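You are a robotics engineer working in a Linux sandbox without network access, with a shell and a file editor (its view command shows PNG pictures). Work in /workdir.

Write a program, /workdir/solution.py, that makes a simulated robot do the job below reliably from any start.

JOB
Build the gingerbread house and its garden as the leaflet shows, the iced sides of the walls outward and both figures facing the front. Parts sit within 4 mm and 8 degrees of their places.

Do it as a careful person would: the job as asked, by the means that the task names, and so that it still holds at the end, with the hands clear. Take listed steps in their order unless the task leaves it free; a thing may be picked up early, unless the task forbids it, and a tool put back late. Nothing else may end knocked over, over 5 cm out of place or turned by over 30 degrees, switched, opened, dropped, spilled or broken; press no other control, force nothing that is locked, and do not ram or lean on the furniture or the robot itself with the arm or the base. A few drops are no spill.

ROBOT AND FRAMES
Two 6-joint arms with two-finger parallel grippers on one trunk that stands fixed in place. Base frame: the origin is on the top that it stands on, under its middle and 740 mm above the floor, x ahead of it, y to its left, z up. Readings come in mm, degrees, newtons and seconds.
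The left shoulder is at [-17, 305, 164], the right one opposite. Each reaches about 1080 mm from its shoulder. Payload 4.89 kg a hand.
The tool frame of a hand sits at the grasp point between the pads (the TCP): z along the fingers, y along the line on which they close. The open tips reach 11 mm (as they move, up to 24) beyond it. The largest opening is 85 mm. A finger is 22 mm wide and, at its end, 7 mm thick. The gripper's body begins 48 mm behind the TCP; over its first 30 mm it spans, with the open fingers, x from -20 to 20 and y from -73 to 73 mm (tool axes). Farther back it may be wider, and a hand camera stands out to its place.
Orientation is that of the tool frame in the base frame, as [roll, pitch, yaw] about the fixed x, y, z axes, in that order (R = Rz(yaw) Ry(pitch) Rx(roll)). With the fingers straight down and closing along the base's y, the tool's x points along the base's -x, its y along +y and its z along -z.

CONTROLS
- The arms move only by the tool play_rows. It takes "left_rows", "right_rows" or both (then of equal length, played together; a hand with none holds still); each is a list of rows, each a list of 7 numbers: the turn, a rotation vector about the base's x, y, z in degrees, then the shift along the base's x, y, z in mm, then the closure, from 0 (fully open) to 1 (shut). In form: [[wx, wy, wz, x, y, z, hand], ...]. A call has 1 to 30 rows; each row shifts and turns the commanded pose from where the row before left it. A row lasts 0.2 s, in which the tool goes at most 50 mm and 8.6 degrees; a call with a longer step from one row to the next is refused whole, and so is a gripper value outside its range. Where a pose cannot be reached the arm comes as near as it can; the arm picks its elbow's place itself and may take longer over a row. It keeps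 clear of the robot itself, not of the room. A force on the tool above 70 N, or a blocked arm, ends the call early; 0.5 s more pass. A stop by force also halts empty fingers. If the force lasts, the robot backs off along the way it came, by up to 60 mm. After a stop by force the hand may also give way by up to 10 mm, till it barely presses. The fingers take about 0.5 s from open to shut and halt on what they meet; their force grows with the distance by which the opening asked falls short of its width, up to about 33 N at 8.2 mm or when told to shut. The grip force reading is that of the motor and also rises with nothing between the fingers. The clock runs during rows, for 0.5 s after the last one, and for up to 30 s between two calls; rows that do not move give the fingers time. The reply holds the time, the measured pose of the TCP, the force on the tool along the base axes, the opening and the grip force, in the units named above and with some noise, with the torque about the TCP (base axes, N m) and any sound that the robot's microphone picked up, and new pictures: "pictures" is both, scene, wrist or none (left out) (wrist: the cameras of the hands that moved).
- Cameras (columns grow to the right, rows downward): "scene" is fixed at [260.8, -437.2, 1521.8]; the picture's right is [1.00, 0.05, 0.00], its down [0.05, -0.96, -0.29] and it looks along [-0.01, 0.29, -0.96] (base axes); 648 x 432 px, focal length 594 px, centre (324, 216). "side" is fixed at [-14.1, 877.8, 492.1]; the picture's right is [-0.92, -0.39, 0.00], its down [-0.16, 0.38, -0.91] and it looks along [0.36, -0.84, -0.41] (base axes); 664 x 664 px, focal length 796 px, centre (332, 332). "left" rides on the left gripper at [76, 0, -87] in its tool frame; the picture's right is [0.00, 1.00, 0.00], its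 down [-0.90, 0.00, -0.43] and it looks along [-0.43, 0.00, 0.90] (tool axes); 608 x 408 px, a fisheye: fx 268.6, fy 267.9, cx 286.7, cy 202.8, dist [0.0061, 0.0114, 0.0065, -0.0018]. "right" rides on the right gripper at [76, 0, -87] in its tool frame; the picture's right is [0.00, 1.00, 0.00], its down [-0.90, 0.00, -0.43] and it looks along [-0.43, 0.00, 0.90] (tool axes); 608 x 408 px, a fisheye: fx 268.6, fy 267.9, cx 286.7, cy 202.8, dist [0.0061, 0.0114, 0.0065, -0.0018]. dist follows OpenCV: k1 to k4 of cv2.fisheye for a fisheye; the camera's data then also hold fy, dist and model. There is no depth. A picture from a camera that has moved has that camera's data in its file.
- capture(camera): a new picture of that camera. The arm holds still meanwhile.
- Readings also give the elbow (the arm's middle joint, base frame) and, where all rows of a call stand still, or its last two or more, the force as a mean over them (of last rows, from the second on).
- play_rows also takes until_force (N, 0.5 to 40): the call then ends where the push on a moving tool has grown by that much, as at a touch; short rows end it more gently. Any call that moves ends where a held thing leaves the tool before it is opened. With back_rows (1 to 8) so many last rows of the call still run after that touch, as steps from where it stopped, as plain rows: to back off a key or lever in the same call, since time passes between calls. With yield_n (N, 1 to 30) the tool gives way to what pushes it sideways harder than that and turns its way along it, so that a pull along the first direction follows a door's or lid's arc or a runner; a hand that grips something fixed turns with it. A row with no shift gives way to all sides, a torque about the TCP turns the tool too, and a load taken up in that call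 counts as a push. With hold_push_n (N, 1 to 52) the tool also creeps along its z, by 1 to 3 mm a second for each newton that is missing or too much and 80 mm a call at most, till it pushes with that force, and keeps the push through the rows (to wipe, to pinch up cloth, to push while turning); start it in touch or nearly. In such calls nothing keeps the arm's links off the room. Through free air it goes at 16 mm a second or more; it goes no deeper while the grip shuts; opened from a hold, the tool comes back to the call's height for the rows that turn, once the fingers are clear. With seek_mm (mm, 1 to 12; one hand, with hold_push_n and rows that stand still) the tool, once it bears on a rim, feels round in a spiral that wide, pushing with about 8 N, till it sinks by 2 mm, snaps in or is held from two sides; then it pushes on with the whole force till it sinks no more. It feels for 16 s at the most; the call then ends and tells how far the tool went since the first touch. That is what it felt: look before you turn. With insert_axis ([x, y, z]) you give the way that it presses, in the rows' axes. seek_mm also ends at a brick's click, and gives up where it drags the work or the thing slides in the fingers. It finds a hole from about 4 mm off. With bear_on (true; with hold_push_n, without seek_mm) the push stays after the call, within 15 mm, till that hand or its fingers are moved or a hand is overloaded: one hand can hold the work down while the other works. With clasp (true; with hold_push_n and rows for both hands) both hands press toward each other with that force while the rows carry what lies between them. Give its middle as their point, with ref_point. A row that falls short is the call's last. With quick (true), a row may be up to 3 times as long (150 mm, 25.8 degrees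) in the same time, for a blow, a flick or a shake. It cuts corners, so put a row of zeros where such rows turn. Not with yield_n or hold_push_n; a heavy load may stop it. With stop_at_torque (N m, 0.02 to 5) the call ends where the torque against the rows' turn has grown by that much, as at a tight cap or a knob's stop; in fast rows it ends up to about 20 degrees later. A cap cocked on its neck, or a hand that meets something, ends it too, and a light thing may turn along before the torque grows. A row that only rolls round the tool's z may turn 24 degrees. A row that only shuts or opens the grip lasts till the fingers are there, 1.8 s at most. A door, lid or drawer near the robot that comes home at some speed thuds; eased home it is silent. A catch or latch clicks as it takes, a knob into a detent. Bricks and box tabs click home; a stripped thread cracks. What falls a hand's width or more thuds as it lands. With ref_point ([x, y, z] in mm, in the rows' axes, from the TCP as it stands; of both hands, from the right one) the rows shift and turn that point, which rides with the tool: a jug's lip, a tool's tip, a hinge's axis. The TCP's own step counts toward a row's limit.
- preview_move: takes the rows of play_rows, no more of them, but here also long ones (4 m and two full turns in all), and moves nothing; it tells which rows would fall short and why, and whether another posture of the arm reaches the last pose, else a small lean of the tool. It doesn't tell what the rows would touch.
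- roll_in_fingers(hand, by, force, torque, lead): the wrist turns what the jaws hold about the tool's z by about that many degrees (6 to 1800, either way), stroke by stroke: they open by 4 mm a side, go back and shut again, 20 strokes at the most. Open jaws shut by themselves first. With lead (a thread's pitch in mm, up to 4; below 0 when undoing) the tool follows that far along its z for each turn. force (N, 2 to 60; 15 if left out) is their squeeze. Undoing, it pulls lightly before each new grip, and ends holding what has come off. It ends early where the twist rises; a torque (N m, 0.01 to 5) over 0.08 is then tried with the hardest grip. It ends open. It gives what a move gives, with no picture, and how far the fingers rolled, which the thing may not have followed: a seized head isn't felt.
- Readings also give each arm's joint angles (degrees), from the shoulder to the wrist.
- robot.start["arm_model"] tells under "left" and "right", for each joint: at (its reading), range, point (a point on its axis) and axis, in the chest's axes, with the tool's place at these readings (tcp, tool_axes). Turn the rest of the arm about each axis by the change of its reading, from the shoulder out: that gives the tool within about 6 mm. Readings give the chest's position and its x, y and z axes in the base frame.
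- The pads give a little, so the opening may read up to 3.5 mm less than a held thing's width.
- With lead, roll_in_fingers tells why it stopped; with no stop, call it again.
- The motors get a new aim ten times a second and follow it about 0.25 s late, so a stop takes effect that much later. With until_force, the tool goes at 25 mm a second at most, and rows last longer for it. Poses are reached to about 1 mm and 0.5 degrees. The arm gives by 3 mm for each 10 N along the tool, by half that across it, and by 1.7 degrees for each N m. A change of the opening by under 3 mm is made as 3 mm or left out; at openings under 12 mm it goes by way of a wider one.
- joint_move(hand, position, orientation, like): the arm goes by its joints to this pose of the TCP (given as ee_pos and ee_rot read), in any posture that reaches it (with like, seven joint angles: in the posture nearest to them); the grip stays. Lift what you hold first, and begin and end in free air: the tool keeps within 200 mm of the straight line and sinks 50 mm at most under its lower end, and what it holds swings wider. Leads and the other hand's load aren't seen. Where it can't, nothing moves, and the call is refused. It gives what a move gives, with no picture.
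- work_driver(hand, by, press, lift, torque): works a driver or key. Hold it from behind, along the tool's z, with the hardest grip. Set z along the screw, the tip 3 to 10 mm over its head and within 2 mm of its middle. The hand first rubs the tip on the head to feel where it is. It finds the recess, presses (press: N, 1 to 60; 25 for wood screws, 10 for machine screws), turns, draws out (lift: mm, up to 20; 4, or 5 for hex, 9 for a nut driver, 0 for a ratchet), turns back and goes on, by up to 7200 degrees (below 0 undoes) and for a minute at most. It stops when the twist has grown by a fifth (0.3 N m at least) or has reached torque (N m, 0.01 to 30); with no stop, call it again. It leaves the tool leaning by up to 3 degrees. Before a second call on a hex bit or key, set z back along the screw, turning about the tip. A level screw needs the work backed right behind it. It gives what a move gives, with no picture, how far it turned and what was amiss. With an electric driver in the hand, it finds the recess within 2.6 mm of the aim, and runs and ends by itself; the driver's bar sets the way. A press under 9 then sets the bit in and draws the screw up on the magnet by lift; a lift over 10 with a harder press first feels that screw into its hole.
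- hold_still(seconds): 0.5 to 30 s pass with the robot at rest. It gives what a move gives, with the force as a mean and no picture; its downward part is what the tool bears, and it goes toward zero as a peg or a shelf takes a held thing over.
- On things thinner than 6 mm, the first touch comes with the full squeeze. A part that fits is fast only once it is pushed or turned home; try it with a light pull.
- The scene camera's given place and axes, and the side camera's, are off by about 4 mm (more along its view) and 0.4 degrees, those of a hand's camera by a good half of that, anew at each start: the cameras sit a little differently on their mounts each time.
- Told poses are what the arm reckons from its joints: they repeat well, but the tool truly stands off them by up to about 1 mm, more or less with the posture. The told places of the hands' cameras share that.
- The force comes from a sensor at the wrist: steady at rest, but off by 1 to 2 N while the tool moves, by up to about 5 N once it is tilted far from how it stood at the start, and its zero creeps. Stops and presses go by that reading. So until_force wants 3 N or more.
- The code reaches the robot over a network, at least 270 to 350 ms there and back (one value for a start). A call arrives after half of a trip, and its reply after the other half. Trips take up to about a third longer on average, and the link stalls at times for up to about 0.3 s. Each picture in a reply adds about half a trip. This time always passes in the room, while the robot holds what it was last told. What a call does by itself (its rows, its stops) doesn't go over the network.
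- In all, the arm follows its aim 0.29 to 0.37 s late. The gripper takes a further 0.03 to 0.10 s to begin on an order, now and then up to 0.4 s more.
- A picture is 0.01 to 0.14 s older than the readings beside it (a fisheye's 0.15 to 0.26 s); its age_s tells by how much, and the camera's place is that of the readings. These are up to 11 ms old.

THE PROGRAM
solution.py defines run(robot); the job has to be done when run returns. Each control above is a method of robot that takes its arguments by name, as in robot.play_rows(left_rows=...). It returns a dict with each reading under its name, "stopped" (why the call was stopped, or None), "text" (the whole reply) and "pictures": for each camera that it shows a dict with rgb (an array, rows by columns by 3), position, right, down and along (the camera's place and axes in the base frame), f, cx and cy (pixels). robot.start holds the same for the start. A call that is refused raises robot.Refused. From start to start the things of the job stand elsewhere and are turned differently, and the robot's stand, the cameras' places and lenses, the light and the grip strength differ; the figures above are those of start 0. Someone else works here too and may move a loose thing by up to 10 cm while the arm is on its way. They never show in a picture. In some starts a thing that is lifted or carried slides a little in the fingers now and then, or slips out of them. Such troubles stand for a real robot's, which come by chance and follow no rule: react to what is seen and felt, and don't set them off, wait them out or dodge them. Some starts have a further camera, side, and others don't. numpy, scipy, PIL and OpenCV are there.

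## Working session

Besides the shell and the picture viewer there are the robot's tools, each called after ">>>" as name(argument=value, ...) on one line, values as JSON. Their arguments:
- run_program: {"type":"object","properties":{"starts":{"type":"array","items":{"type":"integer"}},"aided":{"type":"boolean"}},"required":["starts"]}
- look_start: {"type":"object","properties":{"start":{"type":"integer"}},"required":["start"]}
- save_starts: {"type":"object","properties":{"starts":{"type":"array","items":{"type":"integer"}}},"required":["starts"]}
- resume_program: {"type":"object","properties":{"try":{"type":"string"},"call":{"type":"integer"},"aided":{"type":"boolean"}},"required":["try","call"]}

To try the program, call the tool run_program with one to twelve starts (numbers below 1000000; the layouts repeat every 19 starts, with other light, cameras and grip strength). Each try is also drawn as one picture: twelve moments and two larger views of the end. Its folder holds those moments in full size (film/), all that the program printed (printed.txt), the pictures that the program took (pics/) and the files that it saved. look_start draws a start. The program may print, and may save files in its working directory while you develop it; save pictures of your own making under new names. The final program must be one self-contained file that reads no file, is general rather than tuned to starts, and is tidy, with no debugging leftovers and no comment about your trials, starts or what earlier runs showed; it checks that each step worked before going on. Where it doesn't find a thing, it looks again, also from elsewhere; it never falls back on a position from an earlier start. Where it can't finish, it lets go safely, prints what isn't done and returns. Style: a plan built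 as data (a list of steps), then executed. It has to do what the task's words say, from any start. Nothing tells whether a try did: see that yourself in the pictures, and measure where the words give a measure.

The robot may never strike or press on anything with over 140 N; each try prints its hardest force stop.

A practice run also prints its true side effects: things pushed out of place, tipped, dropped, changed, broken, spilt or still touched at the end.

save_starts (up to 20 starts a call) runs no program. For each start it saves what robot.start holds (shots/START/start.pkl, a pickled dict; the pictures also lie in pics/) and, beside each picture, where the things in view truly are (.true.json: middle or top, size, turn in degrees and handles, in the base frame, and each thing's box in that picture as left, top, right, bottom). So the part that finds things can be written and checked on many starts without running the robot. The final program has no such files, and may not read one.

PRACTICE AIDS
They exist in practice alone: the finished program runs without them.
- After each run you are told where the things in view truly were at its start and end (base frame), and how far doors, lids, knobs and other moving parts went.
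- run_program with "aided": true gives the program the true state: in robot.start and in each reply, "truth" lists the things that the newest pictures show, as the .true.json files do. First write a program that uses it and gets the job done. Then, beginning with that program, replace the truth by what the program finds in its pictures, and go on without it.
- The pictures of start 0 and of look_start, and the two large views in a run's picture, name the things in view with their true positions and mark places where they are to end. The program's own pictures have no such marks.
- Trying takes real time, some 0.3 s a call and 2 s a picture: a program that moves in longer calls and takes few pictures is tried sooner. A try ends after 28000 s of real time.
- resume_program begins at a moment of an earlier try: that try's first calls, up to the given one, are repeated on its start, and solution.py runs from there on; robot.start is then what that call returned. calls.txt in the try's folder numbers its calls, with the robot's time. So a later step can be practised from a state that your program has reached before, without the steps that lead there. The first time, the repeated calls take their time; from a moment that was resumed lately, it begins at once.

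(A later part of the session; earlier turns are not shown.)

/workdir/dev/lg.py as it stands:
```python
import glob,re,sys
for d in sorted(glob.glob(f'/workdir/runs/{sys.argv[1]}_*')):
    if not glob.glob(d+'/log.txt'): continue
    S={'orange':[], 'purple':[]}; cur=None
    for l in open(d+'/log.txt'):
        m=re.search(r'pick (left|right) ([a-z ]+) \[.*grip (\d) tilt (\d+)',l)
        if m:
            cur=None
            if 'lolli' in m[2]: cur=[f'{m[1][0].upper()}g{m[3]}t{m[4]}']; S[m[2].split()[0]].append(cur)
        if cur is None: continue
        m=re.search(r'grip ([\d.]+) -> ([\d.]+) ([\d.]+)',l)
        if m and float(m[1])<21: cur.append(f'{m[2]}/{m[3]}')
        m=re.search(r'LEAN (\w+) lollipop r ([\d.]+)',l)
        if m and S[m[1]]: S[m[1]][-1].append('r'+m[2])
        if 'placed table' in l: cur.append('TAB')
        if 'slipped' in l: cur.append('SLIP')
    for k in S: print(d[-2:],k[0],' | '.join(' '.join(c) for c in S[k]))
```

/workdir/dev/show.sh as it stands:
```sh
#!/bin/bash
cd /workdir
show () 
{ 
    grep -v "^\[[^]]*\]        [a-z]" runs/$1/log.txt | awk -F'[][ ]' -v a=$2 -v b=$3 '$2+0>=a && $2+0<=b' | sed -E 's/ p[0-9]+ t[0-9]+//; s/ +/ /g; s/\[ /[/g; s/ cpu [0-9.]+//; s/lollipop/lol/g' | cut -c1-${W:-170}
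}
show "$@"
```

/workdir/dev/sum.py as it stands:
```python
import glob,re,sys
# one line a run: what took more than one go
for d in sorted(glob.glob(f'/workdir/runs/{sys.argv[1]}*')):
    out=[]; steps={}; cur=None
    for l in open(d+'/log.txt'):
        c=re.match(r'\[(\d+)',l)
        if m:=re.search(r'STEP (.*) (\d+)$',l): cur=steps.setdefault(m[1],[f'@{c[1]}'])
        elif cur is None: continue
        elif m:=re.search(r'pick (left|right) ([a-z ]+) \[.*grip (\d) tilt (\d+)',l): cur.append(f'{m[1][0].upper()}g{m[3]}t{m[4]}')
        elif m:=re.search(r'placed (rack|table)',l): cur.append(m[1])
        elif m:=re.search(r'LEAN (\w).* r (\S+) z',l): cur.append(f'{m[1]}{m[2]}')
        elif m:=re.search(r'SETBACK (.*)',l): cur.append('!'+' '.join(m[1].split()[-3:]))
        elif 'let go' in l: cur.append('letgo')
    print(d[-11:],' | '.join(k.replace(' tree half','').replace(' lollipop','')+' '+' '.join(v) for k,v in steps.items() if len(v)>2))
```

>>> run_program(starts=[81,82,83,84,85,86,87,88,89,90,91,94], aided=false)

```text
start 81: the program ran to its end; ended at 1954 s after 715 calls; force stops 0; side effects: none; picture: runs/028_start81/film.png
truly, at the start (base frame, mm): iced house board middle [305.0, 100.0, 13.0], turned -90.0 degrees; gingerbread gable middle [397.0, 343.0, 60.0], turned -90.0 degrees; gingerbread gable middle [397.0, -143.0, 60.0], turned -90.0 degrees; gingerbread wall middle [351.0, 321.0, 36.0], turned -90.0 degrees; gingerbread wall middle [351.0, -121.0, 36.0], turned -90.0 degrees; forked tree half middle [351.0, 405.0, 38.0], turned -90.0 degrees; forked tree half middle [351.0, -205.0, 38.0], turned -90.0 degrees; pointed tree half middle [397.0, 455.0, 46.0], turned -90.0 degrees; pointed tree half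 middle [397.0, -255.0, 46.0], turned -90.0 degrees; gingerbread man middle [351.0, 467.0, 40.0], turned -90.0 degrees; snowman biscuit middle [351.0, -267.0, 41.0], turned -90.0 degrees; biscuit fence middle [247.0, 451.0, 26.0], turned -90.0 degrees; biscuit fence middle [247.0, -251.0, 26.0], turned -90.0 degrees; gingerbread roof panel middle [228.0, 334.0, 20.0], turned -38.0 degrees; lollipop middle [333.0, 490.0, 10.0], turned 8.0 degrees; gingerbread roof panel middle [224.0, -130.0, 20.0], turned 80.0 degrees
truly, at the end (base frame, mm): iced house board middle [305.0, 100.0, 13.0], turned -90.0 degrees; gingerbread gable middle [389.0, 100.0, 64.0], turned 90.0 degrees; gingerbread gable middle [293.0, 100.0, 64.0], turned -90.0 degrees; gingerbread wall middle [341.0, 146.0, 40.0], turned -180.0 degrees; gingerbread wall middle [341.0, 54.0, 40.0], turned 0.0 degrees; forked tree half middle [357.0, 208.0, 42.0], turned 0.0 degrees; forked tree half middle [357.0, -8.0, 42.0], turned 0.0 degrees; pointed tree half middle [357.0, 207.0, 50.0], turned -90.0 degrees; pointed tree half middle [357.0, -8.0, 50.0], turned -90.0 degrees; gingerbread man middle [247.0, 134.0, 44.0], turned -90.0 degrees; snowman biscuit middle [247.0, 60.0, 45.0], turned -90.0 degrees; biscuit fence middle [215.0, 4.0, 30.0], turned 90.0 degrees; biscuit fence middle [216.0, 195.0, 30.0], turned -90.0 degrees; gingerbread roof panel middle [341.0, 63.0, 100.0], turned 0.0 degrees; lollipop middle [270.0, 206.0, 41.0], turned -2.0 degrees; gingerbread roof panel middle [341.0, 137.0, 100.0], turned 180.0 degrees
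left fence: the right arm fell short
The house and its garden are built.

start 82: the program ran to its end; ended at 1638 s after 612 calls; force stops 0; side effects: none; picture: runs/028_start82/film.png
truly, at the start (base frame, mm): iced house board middle [246.0, 51.0, 13.0], turned -90.0 degrees; gingerbread gable middle [348.0, 292.0, 60.0], turned -89.0 degrees; gingerbread gable middle [347.0, -193.0, 60.0], turned -90.0 degrees; gingerbread wall middle [302.0, 269.0, 36.0], turned -89.0 degrees; gingerbread wall middle [301.0, -171.0, 36.0], turned -90.0 degrees; forked tree half middle [301.0, 353.0, 38.0], turned -89.0 degrees; forked tree half middle [301.0, -255.0, 38.0], turned -90.0 degrees; pointed tree half middle [346.0, 404.0, 46.0], turned -89.0 degrees; pointed tree half middle [347.0, -305.0, 46.0], turned -90.0 degrees; gingerbread man middle [300.0, 415.0, 40.0], turned -89.0 degrees; snowman biscuit middle [301.0, -317.0, 41.0], turned -90.0 degrees; biscuit fence middle [196.0, 398.0, 26.0], turned -89.0 degrees; biscuit fence middle [197.0, -301.0, 26.0], turned -90.0 degrees; gingerbread roof panel middle [194.0, 286.0, 20.0], turned -89.0 degrees; lollipop middle [248.0, 406.0, 37.0], turned -89.0 degrees; gingerbread roof panel middle [193.0, -189.0, 20.0], turned -90.0 degrees
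truly, at the end (base frame, mm): iced house board middle [246.0, 51.0, 13.0], turned -90.0 degrees; gingerbread gable middle [330.0, 50.0, 64.0], turned 90.0 degrees; gingerbread gable middle [233.0, 51.0, 64.0], turned -90.0 degrees; gingerbread wall middle [282.0, 97.0, 40.0], turned -180.0 degrees; gingerbread wall middle [281.0, 4.0, 40.0], turned 0.0 degrees; forked tree half middle [297.0, 158.0, 42.0], turned 180.0 degrees; forked tree half middle [297.0, -58.0, 42.0], turned 0.0 degrees; pointed tree half middle [297.0, 158.0, 50.0], turned -90.0 degrees; pointed tree half middle [298.0, -58.0, 50.0], turned -90.0 degrees; gingerbread man middle [187.0, 85.0, 44.0], turned -90.0 degrees; snowman biscuit middle [187.0, 10.0, 45.0], turned -90.0 degrees; biscuit fence middle [156.0, -45.0, 30.0], turned -90.0 degrees; biscuit fence middle [156.0, 147.0, 30.0], turned -90.0 degrees; gingerbread roof panel middle [282.0, 14.0, 100.0], turned 179.0 degrees; lollipop middle [211.0, 159.0, 41.0], turned 99.0 degrees; gingerbread roof panel middle [282.0, 87.0, 100.0], turned -1.0 degrees
The house and its garden are built.

start 83: the program ran to its end; ended at 1685 s after 631 calls; force stops 0; side effects: none; picture: runs/028_start83/film.png
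truly, at the start (base frame, mm): iced house board middle [304.0, 97.0, 13.0], turned -89.0 degrees; gingerbread gable middle [381.0, 338.0, 60.0], turned -93.0 degrees; gingerbread gable middle [410.0, -142.0, 60.0], turned -89.0 degrees; gingerbread wall middle [334.0, 318.0, 36.0], turned -93.0 degrees; gingerbread wall middle [363.0, -121.0, 36.0], turned -89.0 degrees; forked tree half middle [338.0, 402.0, 38.0], turned -93.0 degrees; forked tree half middle [365.0, -205.0, 38.0], turned -89.0 degrees; pointed tree half middle [386.0, 450.0, 46.0], turned -93.0 degrees; pointed tree half middle [412.0, -254.0, 46.0], turned -89.0 degrees; gingerbread man middle [341.0, 464.0, 40.0], turned -93.0 degrees; snowman biscuit middle [366.0, -267.0, 41.0], turned -89.0 degrees; biscuit fence middle [236.0, 453.0, 26.0], turned -93.0 degrees; biscuit fence middle [262.0, -253.0, 26.0], turned -89.0 degrees; gingerbread roof panel middle [227.0, 341.0, 20.0], turned -93.0 degrees; lollipop middle [203.0, 486.0, 18.0], turned 4.0 degrees; gingerbread roof panel middle [256.0, -142.0, 20.0], turned -89.0 degrees
truly, at the end (base frame, mm): iced house board middle [304.0, 97.0, 13.0], turned -89.0 degrees; gingerbread gable middle [388.0, 98.0, 64.0], turned 91.0 degrees; gingerbread gable middle [291.0, 97.0, 64.0], turned -89.0 degrees; gingerbread wall middle [338.0, 143.0, 40.0], turned -179.0 degrees; gingerbread wall middle [340.0, 51.0, 40.0], turned 1.0 degrees; forked tree half middle [353.0, 205.0, 42.0], turned 1.0 degrees; forked tree half middle [358.0, -10.0, 42.0], turned 1.0 degrees; pointed tree half middle [353.0, 206.0, 50.0], turned 91.0 degrees; pointed tree half middle [357.0, -10.0, 50.0], turned -89.0 degrees; gingerbread man middle [245.0,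 130.0, 44.0], turned -89.0 degrees; snowman biscuit middle [247.0, 55.0, 45.0], turned -89.0 degrees; biscuit fence middle [212.0, 191.0, 30.0], turned 91.0 degrees; biscuit fence middle [215.0, -1.0, 30.0], turned 91.0 degrees; gingerbread roof panel middle [341.0, 60.0, 100.0], turned -179.0 degrees; lollipop middle [269.0, 203.0, 40.0], turned -11.0 degrees; gingerbread roof panel middle [339.0, 134.0, 100.0], turned 1.0 degrees
right roof panel: the roof panel has slipped out of the fingers
The house and its garden are built.

start 84: the program ran to its end; ended at 1917 s after 696 calls; force stops 0; side effects: none; picture: runs/028_start84/film.png
truly, at the start (base frame, mm): iced house board middle [238.0, 163.0, 13.0], turned 10.0 degrees; gingerbread gable middle [347.0, 393.0, 60.0], turned -90.0 degrees; gingerbread gable middle [344.0, -91.0, 60.0], turned -87.0 degrees; gingerbread wall middle [301.0, 371.0, 36.0], turned -90.0 degrees; gingerbread wall middle [297.0, -72.0, 36.0], turned -87.0 degrees; forked tree half middle [301.0, 455.0, 38.0], turned -90.0 degrees; forked tree half middle [301.0, -156.0, 38.0], turned -87.0 degrees; pointed tree half middle [347.0, 505.0, 46.0], turned -90.0 degrees; pointed tree half middle [350.0, -203.0, 46.0], turned -87.0 degrees; gingerbread man middle [301.0, 517.0, 40.0], turned -90.0 degrees; snowman biscuit middle [305.0, -218.0, 41.0], turned -87.0 degrees; biscuit fence middle [197.0, 501.0, 26.0], turned -90.0 degrees; biscuit fence middle [200.0, -208.0, 26.0], turned -87.0 degrees; gingerbread roof panel middle [193.0, 389.0, 20.0], turned -90.0 degrees; lollipop middle [266.0, 524.0, 18.0], turned -161.0 degrees; gingerbread roof panel middle [190.0, -96.0, 20.0], turned -87.0 degrees
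truly, at the end (base frame, mm): iced house board middle [238.0, 163.0, 13.0], turned 10.0 degrees; gingerbread gable middle [223.0, 246.0, 64.0], turned -170.0 degrees; gingerbread gable middle [240.0, 150.0, 64.0], turned 10.0 degrees; gingerbread wall middle [186.0, 191.0, 40.0], turned -79.0 degrees; gingerbread wall middle [278.0, 206.0, 40.0], turned 100.0 degrees; forked tree half middle [122.0, 195.0, 42.0], turned -80.0 degrees; forked tree half middle [335.0, 233.0, 42.0], turned 100.0 degrees; pointed tree half middle [123.0, 195.0, 50.0], turned -170.0 degrees; pointed tree half middle [335.0, 233.0, 50.0], turned -170.0 degrees; gingerbread man middle [215.0, 100.0, 44.0], turned 10.0 degrees; snowman biscuit middle [288.0, 113.0, 45.0], turned 11.0 degrees; biscuit fence middle [349.0, 92.0, 30.0], turned -170.0 degrees; biscuit fence middle [160.0, 57.0, 30.0], turned 11.0 degrees; gingerbread roof panel middle [268.0, 205.0, 100.0], turned 100.0 degrees; lollipop middle [138.0, 111.0, 41.0], turned 38.0 degrees; gingerbread roof panel middle [196.0, 192.0, 100.0], turned 100.0 degrees
orange lollipop: the orange lollipop has shifted too far in the fingers
The house and its garden are built.

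start 85: the program ran to its end; ended at 1691 s after 654 calls; force stops 0; side effects: none; picture: runs/028_start85/film.png
truly, at the start (base frame, mm): iced house board middle [241.0, 149.0, 13.0], turned -93.0 degrees; gingerbread gable middle [340.0, 396.0, 60.0], turned -89.0 degrees; gingerbread gable middle [347.0, -93.0, 60.0], turned -90.0 degrees; gingerbread wall middle [295.0, 372.0, 36.0], turned -89.0 degrees; gingerbread wall middle [301.0, -71.0, 36.0], turned -90.0 degrees; forked tree half middle [293.0, 456.0, 38.0], turned -89.0 degrees; forked tree half middle [301.0, -155.0, 38.0], turned -90.0 degrees; pointed tree half middle [337.0, 508.0, 46.0], turned -89.0 degrees; pointed tree half middle [347.0, -205.0, 46.0], turned -90.0 degrees; gingerbread man middle [291.0, 518.0, 40.0], turned -89.0 degrees; snowman biscuit middle [301.0, -217.0, 41.0], turned -90.0 degrees; biscuit fence middle [188.0, 500.0, 26.0], turned -89.0 degrees; biscuit fence middle [197.0, -201.0, 26.0], turned -90.0 degrees; gingerbread roof panel middle [187.0, 388.0, 20.0], turned -89.0 degrees; lollipop middle [234.0, 553.0, 10.0], turned 178.0 degrees; gingerbread roof panel middle [193.0, -89.0, 20.0], turned -90.0 degrees
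truly, at the end (base frame, mm): iced house board middle [241.0, 149.0, 13.0], turned -93.0 degrees; gingerbread gable middle [326.0, 145.0, 64.0], turned 87.0 degrees; gingerbread gable middle [228.0, 150.0, 64.0], turned -93.0 degrees; gingerbread wall middle [279.0, 194.0, 40.0], turned 177.0 degrees; gingerbread wall middle [275.0, 101.0, 40.0], turned -3.0 degrees; forked tree half middle [298.0, 255.0, 42.0], turned 177.0 degrees; forked tree half middle [288.0, 39.0, 42.0], turned 178.0 degrees; pointed tree half middle [298.0, 255.0, 50.0], turned 87.0 degrees; pointed tree half middle [289.0, 39.0, 50.0], turned 88.0 degrees; gingerbread man middle [185.0, 187.0, 44.0], turned -92.0 degrees; snowman biscuit middle [181.0, 112.0, 45.0], turned -93.0 degrees; biscuit fence middle [146.0, 58.0, 30.0], turned 87.0 degrees; biscuit fence middle [156.0, 250.0, 30.0], turned -93.0 degrees; gingerbread roof panel middle [275.0, 111.0, 100.0], turned -3.0 degrees; lollipop middle [211.0, 258.0, 41.0], turned -80.0 degrees; gingerbread roof panel middle [279.0, 185.0, 100.0], turned -3.0 degrees
purple lollipop: the purple lollipop does not go into its place
right fence: the fence has shifted too far in the fingers
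The house and its garden are built.

start 86: the program ran to its end; ended at 2042 s after 736 calls; force stops 0; side effects: none; picture: runs/028_start86/film.png
truly, at the start (base frame, mm): iced house board middle [294.0, 91.0, 13.0], turned -90.0 degrees; gingerbread gable middle [397.0, 340.0, 60.0], turned -88.0 degrees; gingerbread gable middle [401.0, -146.0, 60.0], turned -90.0 degrees; gingerbread wall middle [352.0, 316.0, 36.0], turned -88.0 degrees; gingerbread wall middle [355.0, -124.0, 36.0], turned -90.0 degrees; forked tree half middle [348.0, 400.0, 38.0], turned -88.0 degrees; forked tree half middle [355.0, -208.0, 38.0], turned -90.0 degrees; pointed tree half middle [392.0, 452.0, 46.0], turned -88.0 degrees; pointed tree half middle [401.0, -258.0, 46.0], turned -90.0 degrees; gingerbread man middle [346.0, 462.0, 40.0], turned -88.0 degrees; snowman biscuit middle [355.0, -270.0, 41.0], turned -90.0 degrees; biscuit fence middle [243.0, 442.0, 26.0], turned -88.0 degrees; biscuit fence middle [251.0, -253.0, 26.0], turned -90.0 degrees; gingerbread roof panel middle [243.0, 330.0, 20.0], turned -88.0 degrees; lollipop middle [191.0, 480.0, 10.0], turned -43.0 degrees; gingerbread roof panel middle [247.0, -141.0, 20.0], turned -90.0 degrees
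truly, at the end (base frame, mm): iced house board middle [294.0, 92.0, 13.0], turned -90.0 degrees; gingerbread gable middle [378.0, 92.0, 64.0], turned 90.0 degrees; gingerbread gable middle [281.0, 92.0, 64.0], turned -90.0 degrees; gingerbread wall middle [329.0, 138.0, 40.0], turned 180.0 degrees; gingerbread wall middle [329.0, 45.0, 40.0], turned 0.0 degrees; forked tree half middle [345.0, 199.0, 42.0], turned 180.0 degrees; forked tree half middle [346.0, -17.0, 42.0], turned 0.0 degrees; pointed tree half middle [345.0, 200.0, 50.0], turned -90.0 degrees; pointed tree half middle [347.0, -16.0, 50.0], turned 91.0 degrees; gingerbread man middle [236.0, 126.0, 44.0], turned -89.0 degrees; snowman biscuit middle [236.0, 52.0, 45.0], turned -90.0 degrees; biscuit fence middle [203.0, -4.0, 30.0], turned 90.0 degrees; biscuit fence middle [204.0, 187.0, 30.0], turned -90.0 degrees; gingerbread roof panel middle [330.0, 55.0, 100.0], turned -180.0 degrees; lollipop middle [257.0, 199.0, 41.0], turned -144.0 degrees; gingerbread roof panel middle [329.0, 128.0, 100.0], turned 0.0 degrees
right roof panel: the roof panel has slipped out of the fingers
The house and its garden are built.

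start 87: the program ran to its end; ended at 1951 s after 686 calls; force stops 0; side effects: none; picture: runs/028_start87/film.png
truly, at the start (base frame, mm): iced house board middle [294.0, 51.0, 13.0], turned -92.0 degrees; gingerbread gable middle [388.0, 297.0, 60.0], turned -89.0 degrees; gingerbread gable middle [380.0, -194.0, 60.0], turned -89.0 degrees; gingerbread wall middle [343.0, 274.0, 36.0], turned -89.0 degrees; gingerbread wall middle [334.0, -172.0, 36.0], turned -89.0 degrees; forked tree half middle [340.0, 358.0, 38.0], turned -89.0 degrees; forked tree half middle [335.0, -256.0, 38.0], turned -89.0 degrees; pointed tree half middle [385.0, 409.0, 46.0], turned -89.0 degrees; pointed tree half middle [382.0, -306.0, 46.0], turned -89.0 degrees; gingerbread man middle [339.0, 420.0, 40.0], turned -89.0 degrees; snowman biscuit middle [336.0, -318.0, 41.0], turned -89.0 degrees; biscuit fence middle [235.0, 401.0, 26.0], turned -89.0 degrees; biscuit fence middle [232.0, -304.0, 26.0], turned -89.0 degrees; gingerbread roof panel middle [234.0, 289.0, 20.0], turned -89.0 degrees; lollipop middle [287.0, 410.0, 37.0], turned -89.0 degrees; gingerbread roof panel middle [226.0, -192.0, 20.0], turned -89.0 degrees
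truly, at the end (base frame, mm): iced house board middle [294.0, 51.0, 13.0], turned -92.0 degrees; gingerbread gable middle [378.0, 47.0, 64.0], turned 88.0 degrees; gingerbread gable middle [282.0, 51.0, 64.0], turned -92.0 degrees; gingerbread wall middle [332.0, 95.0, 40.0], turned 178.0 degrees; gingerbread wall middle [328.0, 3.0, 40.0], turned -2.0 degrees; forked tree half middle [350.0, 157.0, 42.0], turned -3.0 degrees; forked tree half middle [342.0, -59.0, 42.0], turned -2.0 degrees; pointed tree half middle [350.0, 157.0, 50.0], turned -93.0 degrees; pointed tree half middle [342.0, -59.0, 50.0], turned -93.0 degrees; gingerbread man middle [237.0, 87.0, 44.0], turned -92.0 degrees; snowman biscuit middle [234.0, 14.0, 45.0], turned -92.0 degrees; biscuit fence middle [200.0, -41.0, 30.0], turned -92.0 degrees; biscuit fence middle [208.0, 150.0, 30.0], turned -92.0 degrees; gingerbread roof panel middle [329.0, 12.0, 100.0], turned 178.0 degrees; lollipop middle [265.0, 159.0, 41.0], turned 45.0 degrees; gingerbread roof panel middle [332.0, 86.0, 100.0], turned -2.0 degrees
purple lollipop: it is not plain where the stem of the purple lollipop points
purple lollipop: it is not plain where the stem of the purple lollipop points
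purple lollipop: it is not plain where the stem of the purple lollipop points
The house and its garden are built.

start 88: the program ran to its end; ended at 1652 s after 631 calls; force stops 0; side effects: none; picture: runs/028_start88/film.png
truly, at the start (base frame, mm): iced house board middle [309.0, 102.0, 13.0], turned -91.0 degrees; gingerbread gable middle [403.0, 336.0, 60.0], turned -95.0 degrees; gingerbread gable middle [410.0, -136.0, 60.0], turned -88.0 degrees; gingerbread wall middle [355.0, 318.0, 36.0], turned -95.0 degrees; gingerbread wall middle [363.0, -115.0, 36.0], turned -88.0 degrees; forked tree half middle [362.0, 402.0, 38.0], turned -95.0 degrees; forked tree half middle [366.0, -199.0, 38.0], turned -88.0 degrees; pointed tree half middle [412.0, 448.0, 46.0], turned -95.0 degrees; pointed tree half middle [413.0, -247.0, 46.0], turned -88.0 degrees; gingerbread man middle [367.0, 463.0, 40.0], turned -95.0 degrees; snowman biscuit middle [367.0, -261.0, 41.0], turned -88.0 degrees; biscuit fence middle [262.0, 456.0, 26.0], turned -95.0 degrees; biscuit fence middle [263.0, -247.0, 26.0], turned -88.0 degrees; gingerbread roof panel middle [222.0, 330.0, 20.0], turned -21.0 degrees; lollipop middle [223.0, 451.0, 18.0], turned 124.0 degrees; gingerbread roof panel middle [256.0, -136.0, 20.0], turned -88.0 degrees
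truly, at the end (base frame, mm): iced house board middle [309.0, 102.0, 13.0], turned -91.0 degrees; gingerbread gable middle [393.0, 101.0, 64.0], turned 90.0 degrees; gingerbread gable middle [297.0, 102.0, 64.0], turned -91.0 degrees; gingerbread wall middle [346.0, 147.0, 40.0], turned 180.0 degrees; gingerbread wall middle [345.0, 55.0, 40.0], turned -1.0 degrees; forked tree half middle [362.0, 209.0, 42.0], turned 180.0 degrees; forked tree half middle [360.0, -7.0, 42.0], turned 0.0 degrees; pointed tree half middle [362.0, 209.0, 50.0], turned 90.0 degrees; pointed tree half middle [360.0, -7.0, 50.0], turned -91.0 degrees; gingerbread man middle [251.0, 136.0, 44.0], turned -90.0 degrees; snowman biscuit middle [250.0, 62.0, 45.0], turned -91.0 degrees; biscuit fence middle [220.0, 198.0, 30.0], turned 89.0 degrees; biscuit fence middle [218.0, 6.0, 30.0], turned 90.0 degrees; gingerbread roof panel middle [346.0, 65.0, 100.0], turned -1.0 degrees; lollipop middle [276.0, 212.0, 41.0], turned -109.0 degrees; gingerbread roof panel middle [345.0, 138.0, 100.0], turned 179.0 degrees
The house and its garden are built.

start 89: the program ran to its end; ended at 1845 s after 668 calls; force stops 0; side effects: none; picture: runs/028_start89/film.png
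truly, at the start (base frame, mm): iced house board middle [297.0, 102.0, 13.0], turned -90.0 degrees; gingerbread gable middle [391.0, 341.0, 60.0], turned -93.0 degrees; gingerbread gable middle [385.0, -133.0, 60.0], turned -90.0 degrees; gingerbread wall middle [344.0, 321.0, 36.0], turned -93.0 degrees; gingerbread wall middle [339.0, -111.0, 36.0], turned -90.0 degrees; forked tree half middle [348.0, 405.0, 38.0], turned -93.0 degrees; forked tree half middle [339.0, -195.0, 38.0], turned -90.0 degrees; pointed tree half middle [396.0, 453.0, 46.0], turned -93.0 degrees; pointed tree half middle [385.0, -245.0, 46.0], turned -90.0 degrees; gingerbread man middle [351.0, 467.0, 40.0], turned -93.0 degrees; snowman biscuit middle [338.0, -257.0, 41.0], turned -90.0 degrees; biscuit fence middle [246.0, 456.0, 26.0], turned -93.0 degrees; biscuit fence middle [235.0, -240.0, 26.0], turned -90.0 degrees; gingerbread roof panel middle [237.0, 345.0, 20.0], turned -93.0 degrees; lollipop middle [285.0, 486.0, 18.0], turned -53.0 degrees; gingerbread roof panel middle [231.0, -128.0, 20.0], turned -90.0 degrees
truly, at the end (base frame, mm): iced house board middle [297.0, 102.0, 13.0], turned -90.0 degrees; gingerbread gable middle [381.0, 102.0, 64.0], turned 90.0 degrees; gingerbread gable middle [284.0, 102.0, 64.0], turned -90.0 degrees; gingerbread wall middle [332.0, 148.0, 40.0], turned -180.0 degrees; gingerbread wall middle [332.0, 56.0, 40.0], turned 0.0 degrees; forked tree half middle [348.0, 210.0, 42.0], turned -180.0 degrees; forked tree half middle [350.0, -5.0, 42.0], turned 0.0 degrees; pointed tree half middle [349.0, 210.0, 50.0], turned 90.0 degrees; pointed tree half middle [350.0, -5.0, 50.0], turned -90.0 degrees; gingerbread man middle [239.0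, 136.0, 44.0], turned -89.0 degrees; snowman biscuit middle [239.0, 61.0, 45.0], turned -90.0 degrees; biscuit fence middle [208.0, 5.0, 30.0], turned 90.0 degrees; biscuit fence middle [207.0, 197.0, 30.0], turned 90.0 degrees; gingerbread roof panel middle [333.0, 139.0, 100.0], turned 180.0 degrees; lollipop middle [260.0, 209.0, 41.0], turned 109.0 degrees; gingerbread roof panel middle [332.0, 65.0, 100.0], turned 180.0 degrees
front gable: the gable has slipped out of the fingers
left roof panel: the roof panel has slipped out of the fingers
right roof panel: the roof panel does not go into its place
The house and its garden are built.

start 90: the program ran to its end; ended at 2277 s after 795 calls; force stops 0; side effects: gb lolly1 broken; picture: runs/028_start90/film.png
truly, at the start (base frame, mm): iced house board middle [255.0, 150.0, 13.0], turned -90.0 degrees; gingerbread gable middle [347.0, 393.0, 60.0], turned -90.0 degrees; gingerbread gable middle [345.0, -95.0, 60.0], turned -90.0 degrees; gingerbread wall middle [301.0, 371.0, 36.0], turned -90.0 degrees; gingerbread wall middle [299.0, -73.0, 36.0], turned -90.0 degrees; forked tree half middle [301.0, 455.0, 38.0], turned -90.0 degrees; forked tree half middle [299.0, -157.0, 38.0], turned -90.0 degrees; pointed tree half middle [347.0, 505.0, 46.0], turned -90.0 degrees; pointed tree half middle [345.0, -207.0, 46.0], turned -90.0 degrees; gingerbread man middle [301.0, 517.0, 40.0], turned -90.0 degrees; snowman biscuit middle [299.0, -219.0, 41.0], turned -90.0 degrees; biscuit fence middle [197.0, 501.0, 26.0], turned -90.0 degrees; biscuit fence middle [195.0, -203.0, 26.0], turned -90.0 degrees; gingerbread roof panel middle [231.0, 387.0, 20.0], turned 89.0 degrees; lollipop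 middle [249.0, 509.0, 37.0], turned -90.0 degrees; gingerbread roof panel middle [191.0, -91.0, 20.0], turned -90.0 degrees
truly, at the end (base frame, mm): iced house board middle [255.0, 150.0, 13.0], turned -90.0 degrees; gingerbread gable middle [340.0, 150.0, 64.0], turned 90.0 degrees; gingerbread gable middle [243.0, 150.0, 64.0], turned -90.0 degrees; gingerbread wall middle [291.0, 196.0, 40.0], turned 180.0 degrees; gingerbread wall middle [291.0, 103.0, 40.0], turned 0.0 degrees; forked tree half middle [307.0, 258.0, 42.0], turned 180.0 degrees; forked tree half middle [307.0, 42.0, 42.0], turned 0.0 degrees; pointed tree half middle [307.0, 257.0, 50.0], turned 90.0 degrees; pointed tree half middle [307.0, 42.0, 50.0], turned -90.0 degrees; gingerbread man middle [197.0, 184.0, 44.0], turned -90.0 degrees; snowman biscuit middle [197.0, 110.0, 45.0], turned -90.0 degrees; biscuit fence middle [165.0, 53.0, 30.0], turned 90.0 degrees; biscuit fence middle [165.0, 246.0, 30.0], turned 90.0 degrees; gingerbread roof panel middle [291.0, 113.0, 100.0], turned 180.0 degrees; lollipop middle [220.0, 257.0, 41.0], turned 179.0 degrees; gingerbread roof panel middle [291.0, 186.0, 100.0], turned 180.0 degrees
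left fence: the right arm did not arrive (stopped in row 8 (right hand): the held thing left the tool; the commanded pose is now the measured one)
The house and its garden are built.

start 91: the program ran to its end; ended at 1846 s after 677 calls; force stops 0; side effects: none; picture: runs/028_start91/film.png
truly, at the start (base frame, mm): iced house board middle [305.0, 100.0, 13.0], turned -90.0 degrees; gingerbread gable middle [380.0, 346.0, 60.0], turned -87.0 degrees; gingerbread gable middle [397.0, -143.0, 60.0], turned -90.0 degrees; gingerbread wall middle [336.0, 322.0, 36.0], turned -87.0 degrees; gingerbread wall middle [351.0, -121.0, 36.0], turned -90.0 degrees; forked tree half middle [332.0, 406.0, 38.0], turned -87.0 degrees; forked tree half middle [351.0, -205.0, 38.0], turned -90.0 degrees; pointed tree half middle [375.0, 458.0, 46.0], turned -87.0 degrees; pointed tree half middle [397.0, -255.0, 46.0], turned -90.0 degrees; gingerbread man middle [329.0, 468.0, 40.0], turned -87.0 degrees; snowman biscuit middle [351.0, -267.0, 41.0], turned -90.0 degrees; biscuit fence middle [226.0, 448.0, 26.0], turned -87.0 degrees; biscuit fence middle [247.0, -251.0, 26.0], turned -90.0 degrees; gingerbread roof panel middle [227.0, 336.0, 20.0], turned -87.0 degrees; lollipop middle [198.0, 503.0, 7.0], turned 106.0 degrees; gingerbread roof panel middle [243.0, -139.0, 20.0], turned -90.0 degrees
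truly, at the end (base frame, mm): iced house board middle [305.0, 100.0, 13.0], turned -90.0 degrees; gingerbread gable middle [389.0, 100.0, 64.0], turned 90.0 degrees; gingerbread gable middle [293.0, 101.0, 64.0], turned -90.0 degrees; gingerbread wall middle [341.0, 147.0, 40.0], turned -180.0 degrees; gingerbread wall middle [341.0, 54.0, 40.0], turned 0.0 degrees; forked tree half middle [357.0, 208.0, 42.0], turned -179.0 degrees; forked tree half middle [357.0, -8.0, 42.0], turned -180.0 degrees; pointed tree half middle [357.0, 208.0, 50.0], turned 91.0 degrees; pointed tree half middle [357.0, -7.0, 50.0], turned -90.0 degrees; gingerbread man middle [247.0, 134.0, 44.0], turned -90.0 degrees; snowman biscuit middle [247.0, 60.0, 45.0], turned -90.0 degrees; biscuit fence middle [215.0, 4.0, 30.0], turned 90.0 degrees; biscuit fence middle [215.0, 196.0, 30.0], turned -90.0 degrees; gingerbread roof panel middle [341.0, 64.0, 100.0], turned 180.0 degrees; lollipop middle [270.0, 209.0, 41.0], turned 46.0 degrees; gingerbread roof panel middle [340.0, 137.0, 100.0], turned 0.0 degrees
The house and its garden are built.

start 94: the program ran to its end; ended at 1645 s after 616 calls; force stops 0; side effects: none; picture: runs/028_start94/film.png
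truly, at the start (base frame, mm): iced house board middle [305.0, 100.0, 13.0], turned -90.0 degrees; gingerbread gable middle [413.0, 342.0, 60.0], turned -91.0 degrees; gingerbread gable middle [397.0, -143.0, 60.0], turned -90.0 degrees; gingerbread wall middle [366.0, 321.0, 36.0], turned -91.0 degrees; gingerbread wall middle [351.0, -121.0, 36.0], turned -90.0 degrees; forked tree half middle [368.0, 405.0, 38.0], turned -91.0 degrees; forked tree half middle [351.0, -205.0, 38.0], turned -90.0 degrees; pointed tree half middle [415.0, 454.0, 46.0], turned -91.0 degrees; pointed tree half middle [397.0, -255.0, 46.0], turned -90.0 degrees; gingerbread man middle [369.0, 467.0, 40.0], turned -91.0 degrees; snowman biscuit middle [351.0, -267.0, 41.0], turned -90.0 degrees; biscuit fence middle [265.0, 453.0, 26.0], turned -91.0 degrees; biscuit fence middle [247.0, -251.0, 26.0], turned -90.0 degrees; gingerbread roof panel middle [247.0, 330.0, 20.0], turned -180.0 degrees; lollipop middle [309.0, 480.0, 18.0], turned 114.0 degrees; gingerbread roof panel middle [243.0, -139.0, 20.0], turned -90.0 degrees
truly, at the end (base frame, mm): iced house board middle [305.0, 100.0, 13.0], turned -90.0 degrees; gingerbread gable middle [389.0, 100.0, 64.0], turned 90.0 degrees; gingerbread gable middle [292.0, 100.0, 64.0], turned -90.0 degrees; gingerbread wall middle [341.0, 146.0, 40.0], turned -180.0 degrees; gingerbread wall middle [341.0, 54.0, 40.0], turned 0.0 degrees; forked tree half middle [357.0, 208.0, 42.0], turned 0.0 degrees; forked tree half middle [357.0, -8.0, 42.0], turned 0.0 degrees; pointed tree half middle [357.0, 208.0, 50.0], turned -90.0 degrees; pointed tree half middle [357.0, -7.0, 50.0], turned 90.0 degrees; gingerbread man middle [247.0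, 134.0, 44.0], turned -90.0 degrees; snowman biscuit middle [247.0, 60.0, 45.0], turned -90.0 degrees; biscuit fence middle [215.0, 4.0, 30.0], turned -90.0 degrees; biscuit fence middle [215.0, 196.0, 30.0], turned -90.0 degrees; gingerbread roof panel middle [342.0, 63.0, 100.0], turned 0.0 degrees; lollipop middle [273.0, 207.0, 41.0], turned 13.0 degrees; gingerbread roof panel middle [341.0, 137.0, 100.0], turned 180.0 degrees
The house and its garden are built.
```

```bash
cd /workdir; export OMP_NUM_THREADS=1; python dev/sum.py 028 | cut -c4-330; echo; python dev/lg.py 028 | grep "^90\|^87 p\|^85 p\|^84 o"; grep -n -i "sound\|heard\|crack" runs/028_start*/log.txt | cut -c1-200 | head
```

```text
_start81 orange @409 Lg1t40 o1.8 | purple @454 Rg0t0 rack Rg2t49 p5.4 Rg0t10 p2.9 Lg0t0 p1.7 o3.6 p1.8 | left fence @550 Rg0t0 !arm fell short | right fence @603 Lg2t24 o3.4 p5.4
_start82 orange @403 Lg0t10 o2.3 | purple @436 Rg1t60 p5.1 Rg0t0 p2.7 | right fence @529 Lg0t48 rack Lg0t12 o1.9 p3.9
_start83 right roof panel @189 Rg0t0 !of the fingers Rg0t0 | orange @436 Lg2t24 rack Lg2t48 o2.0 | purple @492 Rg3t0 table Rg1t30 p1.4 | right fence @582 Rg0t0 o1.5 p1.7
_start84 orange @401 Lg1t50 !in the fingers o4.4 Lg0t0 o5.1 Lg0t0 o1.8 o1.7 p5.1 | purple @453 Rg3t31 p4.2 Lg0t0 p1.5 o1.4 p1.6 | right fence @511 Lg2t24 o4.9
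_start85 orange @409 Lg1t50 o2.0 | purple @444 Rg1t30 !into its place p2.2 | right fence @530 Lg2t36 !in the fingers rack Lg0t48 rack Lg0t1 o2.1 p2.3
_start86 right roof panel @195 Rg0t0 !of the fingers Rg0t0 | orange @451 Lg2t36 table Lg1t50 o3.6 Lg0t10 o3.8 o4.1 p5.1 | purple @514 Rg3t48 p4.3 Rg0t0 p2.9 o4.4 p3.5 | right fence @573 Lg2t24 o4.9
_start87 orange @399 Lg0t0 o1.7 | purple @438 Lg2t26 !purple lollipop points !purple lollipop points !purple lollipop points table Lg1t40 p4.8 Rg0t0 p3.0 | right fence @635 Rg0t24 o1.4 p3.6
_start88 orange @401 Lg2t26 o3.0 Lg0t0 o4.4 o4.2 p0.8 | purple @436 Rg1t50 p5.3 Rg0t0 p0.6 | right fence @528 Rg0t0 o5.5
_start89 front gable @59 Rg0t0 !of the fingers | left roof panel @159 Lg0t0 !of the fingers Lg1t24 | right roof panel @226 Rg3t11 !into its place rack Rg2t53 | orange @492 Lg2t49 table Lg1t40 o2.2 | purple @553 Rg1t50 p3.0 | right fence @613 Rg0t12 o2.4 p2.7
_start90 orange @408 Lg0t10 o1.8 Lg0t0 o3.7 o3.6 p3.5 | purple @443 Rg0t0 p3.6 Lg0t0 p5.1 Lg0t10 p5.2 Lg0t0 p5.1 Lg0t0 p2.1 o5.4 | left fence @477 Rg0t0 !the measured one) | right fence @521 Lg2t24 o3.5 p4.5
_start91 orange @405 Lg2t48 o4.0 Lg0t0 o5.1 Lg0t0 o3.5 o3.1 p1.8 | purple @442 Rg1t40 p5.3 Lg0t0 p2.0 | right fence @534 Lg2t24 o5.0
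_start94 orange @403 Lg1t50 o4.6 Lg0t0 o3.1 | purple @474 Rg1t20 table Rg1t50 p2.3 | right fence @565 Rg0t12 o4.4 p3.7

84 o Lg1t50 20.4/2.8 r4.4 | Lg0t0 20.4/1.2 19.6/8.6 r5.1 | Lg0t0 20.4/1.3 20.4/3.1 r1.8 r1.7 r1.4
85 p Rg1t30 19.9/1.4 19.9/3.0 r2.2
87 p Lg2t26 21.1/4.2 TAB | Lg1t40 20.4/1.6 20.0/2.9 r4.8 | Rg0t0 20.4/1.2 20.4/2.1 r3.0
90 o Lg0t10 20.4/2.5 r1.8 r5.4 | Lg0t0 20.0/1.8 20.0/2.7 r3.7 r3.6
90 p Rg0t0 20.4/2.0 r3.6 | Lg0t0 20.4/1.3 20.0/2.3 r5.1 | Lg0t10 20.4/2.1 r5.2 | Lg0t0 20.7/1.1 20.4/1.9 18.1/1.6 18.1/2.3 r5.1 | Lg0t0 18.5/1.5 18.5/1.1 17.0/2.6 r2.1 r3.5
```

```bash
cd /workdir; W=190 dev/show.sh 028_start90 440 800 | grep -v "fit \|lead\|chose\|survey" | cut -c1-175 | sed 's/stopped in row/row/; s/; the commanded pose.*measured one//; s/; the commanded pose now.*got//' | grep -v "felt" | head -95
```

```text
[443] LEAN orange lol r 1.8 z 0.0 0.82/70 2
[443] placed orange lol off by [-0.5 1.7 0. -2.4 -0.8 0. ]
[443] STEP purple lol 0
[448] inspected purple lol [245.5 -208.8 55.3 2. -0.6 -84. ] -> [245.8 -208.4 55.7 2.8 -2.3 -84. ]
[448] pick right purple lol [245.8 -208.4 55.7 2.8 -2.3 -84. ] grip 0 tilt 0 tool in part [0.7 0.8 16.3 -179.7 3.6 54. ]
[457] grip 19.5 -> 20.4 2.0
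[464] held doubt [stem] True 3 turned 4.6 w 20.4 2.4 on board [108.9 -34.1 100.2 3.4 3.4 -45.9]
[467] held [0. -0. 0. -0. -0. 0.] w 20.4 1.5 on board [107.6 -34.6 79.6 -0.2 -0. -45.5]
[470] held [-0.1 0. -0. -0. -0. 0. ] w 20.4 1.6 on board [107.9 -33. 59. 0.2 -0.2 -44.9]
[477] LEAN purple lol r 3.6 z 0.0 0.77/56 2
[477] placed purple lol off by [-3.5 0.4 0. -0.6 -5. 0. ]
[477] STEP left fence 0
[477] pick right fence [194.9 -202.5 7.7 0. 0. -90.1] grip 0 tilt 0 tool in part [-0. 0. 40.9 180. 0. 180. ]
[485] grip 6.5 -> 6.7 0.8
[487] grip 6.45 -> 6.7 3.5
[488] stopped: row 8 (right hand): the held thing left the tool [-1.5, -0.1, 0.1]
[488] SETBACK the right arm did not arrive (row 8 (right hand): the held thing left the tool)
[505] STEP left fence 1
[511] held doubt [-0.2 -0.1 10. 0.1 0.6 0.2] w 6.7 3.6 on board [-96.4 -89.6 40.3 -0.1 0.5 179.7]
[514] held [-0.1 0. 0.4 -0. 0.1 0. ] w 6.7 3.5 on board [-95.6 -90.5 27.1 0. 0.2 -179.9]
[517] held [-0.1 0. 0. -0. -0.2 0. ] w 6.7 3.1 on board [-96.2 -90.1 11.8 0.1 -0.1 -179.9]
[521] placed left fence off by [0. 0.1 -0.4 -0.3 -0. 0.4]
[521] STEP right fence 0
[521] pick left fence [197.5 502.2 7.7 0. -0.1 -90. ] grip 2 tilt 24 tool in part [0. 3.2 31.1 -180. -24. -90. ]
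[531] grip 70.0 -> 71.0 4.5
[538] held doubt [-0.3 -0.3 1.1 0.1 0.4 -0. ] w 71.0 4.8 on board [95.5 -88.4 49.4 -0.3 -0.1 180. ]
[541] held [-0.1 -0. -0.1 0. -0.1 -0.3] w 71.0 4.6 on board [95.5 -90.6 27.6 0.2 0.1 -179.7]
[544] held [-0.1 0.2 0.1 -0.4 -0.3 0.1] w 71.8 5.2 on board [96.5 -90.1 12.4 0.1 0.2 -180. ]
[548] placed right fence off by [0.4 1.7 0.2 2.1 -0.2 -0. ]
[568] LEAN orange lol r 3.5 z 0.0 0.67/78 2
[572] LEAN purple lol r 4.5 z 0.0 0.71/74 2
[572] STEP purple lol 1
[572] pick left purple lol [222.2 46.3 59.6 -1.1 -6.3 -90. ] grip 0 tilt 0 tool in part [1.8 -0.3 16.3 178.9 -6.3 -179.9]
[581] grip 19.5 -> 20.4 1.3
[583] grip 19.0 -> 20.0 2.3
[590] held doubt [stem] True 3 turned 0.8 w 20.0 2.2 on board [107.6 -32.2 103.2 0.8 0.6 -120.4]
[593] held [-0.2 0.1 0.1 -0. -0. -0. ] w 20.0 2.1 on board [108.7 -34.1 79.9 -0.3 0.1 -119.8]
[596] held [-0. 0. 0. -0. -0. 0.] w 20.0 2.4 on board [107.9 -34.2 58.9 0.2 -0.2 -119.9]
[603] LEAN purple lol r 5.1 z 0.0 0.80/70 2
[603] placed purple lol off by [1.7 4.8 0. -6.7 2.4 0. ]
[603] STEP purple lol 2
[603] pick left purple lol [225.8 39.7 59.4 -6.8 2.4 -90.2] grip 0 tilt 10 tool in part [0. 0.8 16.3 179.4 2.8 74.9]
[612] grip 19.5 -> 20.4 2.1
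[619] held doubt [stem] True 3 turned 3.3 w 20.4 2.5 on board [108.7 -34.1 101.4 0.6 -3.3 76.5]
[622] held [-0. -0.1 -0.1 0. -0. -0. ] w 20.4 1.6 on board [107.7 -33.7 79.7 -0.1 -0.1 75. ]
[625] held [-0. -0. -0. 0. 0. -0.] w 20.4 2.4 on board [108. -34.4 59.5 -0.1 -0.1 75. ]
[632] LEAN purple lol r 5.2 z 0.0 0.73/77 2
[632] placed purple lol off by [4. -3.2 0. 4.6 5.7 0. ]
[632] STEP purple lol 3
[632] pick left purple lol [217.9 37.5 59.5 4.4 5.7 -89.8] grip 0 tilt 0 tool in part [-1.6 1.3 16.2 -179. 7.1 150.1]
[640] grip 19.5 -> 20.7 1.1
[642] grip 19.0 -> 20.4 1.9
[644] stopped: row 3 (left hand): the held thing left the tool [0.3, 0.0, 1.2]
[648] grip 17.5 -> 18.1 1.6
[650] grip 17.0 -> 18.1 2.3
[657] held doubt [stem] False 3 turned 0.0 w 18.1 2.3 on board [108.3 -34.3 101.1 0.4 0. 74.9]
[659] held doubt [stem] True 4 turned 1.1 w 18.1 2.3 on board [107.3 -34.9 102.4 -0.5 -0.6 75.7]
[662] held [0.1 -0.1 -0.2 0. 0. -0. ] w 18.1 2.4 on board [108.1 -33.8 80.1 -0.3 0.1 75.2]
[665] held [-0. 0. -0. -0. -0. 0.] w 18.1 2.6 on board [107.5 -33.7 59.5 -0.1 -0.3 74.7]
[672] LEAN purple lol r 5.1 z 0.0 0.63/77 2
[672] placed purple lol off by [2.8 4.2 0. -5.9 4. 0. ]
[672] STEP purple lol 4
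[672] pick left purple lol [225.5 39. 59.4 -6.1 4. -90.2] grip 0 tilt 0 tool in part [-1.1 -1.7 16.2 -179.6 7.2 -119.9]
[686] grip 18.0 -> 18.5 1.5
[688] grip 17.5 -> 18.5 1.1
[690] stopped: row 3 (left hand): the held thing left the tool [0.3, -0.3, 1.1]
[692] grip 16.5 -> 17.0 2.6
[699] held doubt [stem] True 3 turned 2.9 w 17.0 0.8 on board [108.1 -33.9 101.6 2.3 -1.7 -14.7]
[702] held [0.1 -0.1 -0. 0. -0. -0. ] w 17.0 1.9 on board [107.9 -34. 79.2 0.3 0.2 -15. ]
[705] held [0. 0. -0. 0. -0. -0.] w 17.0 1.5 on board [108. -34.1 59.4 -0.1 -0.1 -15. ]
[712] LEAN purple lol r 2.1 z 0.0 0.43/63 2
[712] placed purple lol off by [2.1 0.5 0. -0.7 2.9 0. ]
[732] LEAN orange lol r 5.4 z 0.0 0.73/75 2
[732] STEP orange lol 1
[732] pick left orange lol [226.8 259.9 59.6 -7.1 -3.1 -89.9] grip 0 tilt 0 tool in part [0.9 -2. 16.2 179.1 -7.7 120.1]
[742] grip 19.0 -> 20.0 1.8
[744] grip 18.5 -> 20.0 2.7
[753] held doubt [stem] True 3 turned 1.9 w 20.0 2.8 on board [-109.1 -33. 103. 0.1 2. 15.6]
[756] held [-0.1 -0.1 -0.1 0. -0. 0. ] w 20.0 2.5 on board [-107.5 -33.9 79.6 0.2 0.2 15.1]
[759] held [-0. 0. -0. -0. 0. -0.] w 20.0 2.4 on board [-108.6 -34. 59.2 -0.2 -0.3 15.1]
[766] LEAN orange lol r 3.7 z 0.0 0.71/80 2
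[766] placed orange lol off by [1.8 -3.2 0. 4.6 2.5 0. ]
[788] LEAN orange lol r 3.6 z 0.0 0.66/74 2
[793] LEAN purple lol r 3.5 z 0.0 0.51/74 2
[795] wall 3520 {'play_rows': (504, 864), 'capture': (291, 327)}
```

```bash
cd /workdir; cat dev/z.py; cat dev/s2.py | head -20
```

```text
exec(open('/workdir/dev/lib.py').read())
# z.py RUN:name:call,call,... : zoomed crops round a part, no overlay
ims=[]
for arg in sys.argv[1:]:
    if '=' in arg: continue
    run,name,calls=arg.split(':'); R=Run(run); size=float(next((a[2:] for a in sys.argv if a.startswith('s=')),45))
    for part in calls.split(','):
      for c in range(int(part.split('-')[0]),int(part.split('-')[-1])+1):
        if R.log[c][0]!='capture': continue
        v=R.view(c); B=[b for b in state_bodies(R.state(c)) if name in b.name]
        if not B: continue
        P=apply(B[0].world,B[0].shape.middle); p=v.project(P[None])[0]; s=268*size/norm(P-v.camera[:3,3]); k=300/(2*s)
        im=cv2.warpAffine(v.rgb.astype(np.float32),np.array([[k,0,150-k*p[0]],[0,k,150-k*p[1]]]),(300,300),flags=cv2.INTER_CUBIC); im=np.clip(im,0,255).astype(np.uint8)
        cv2.putText(im,f'{run[-3:]} {c}',(3,14),0,0.5,(255,0,0),1); ims.append(im)
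save('/workdir/tmp/a.png',grid(ims,5))
# usage: s2.py RUN:name:first-last ... : overlays of all captures in a range of calls
exec(open('/workdir/dev/lib.py').read())
opts=dict(a.split('=') for a in sys.argv[1:] if '=' in a); ims=[]
for spec in [a for a in sys.argv[1:] if '=' not in a]:
    run,name,rng=spec.split(':'); R=Run(run); a,b=map(int,rng.split('-'))
    for c in range(a,b+1):
        if R.log[c][0]=='capture':
            im=np.ascontiguousarray(R.show(c,[name],k=int(opts.get('k',4)),pad=int(opts.get('pad',25)))); cv2.putText(im,str(c),(3,12),0,0.45,(255,255,0),1); ims.append(im)
save('/workdir/tmp/a.png',grid(ims,int(opts.get('n',4))))
```

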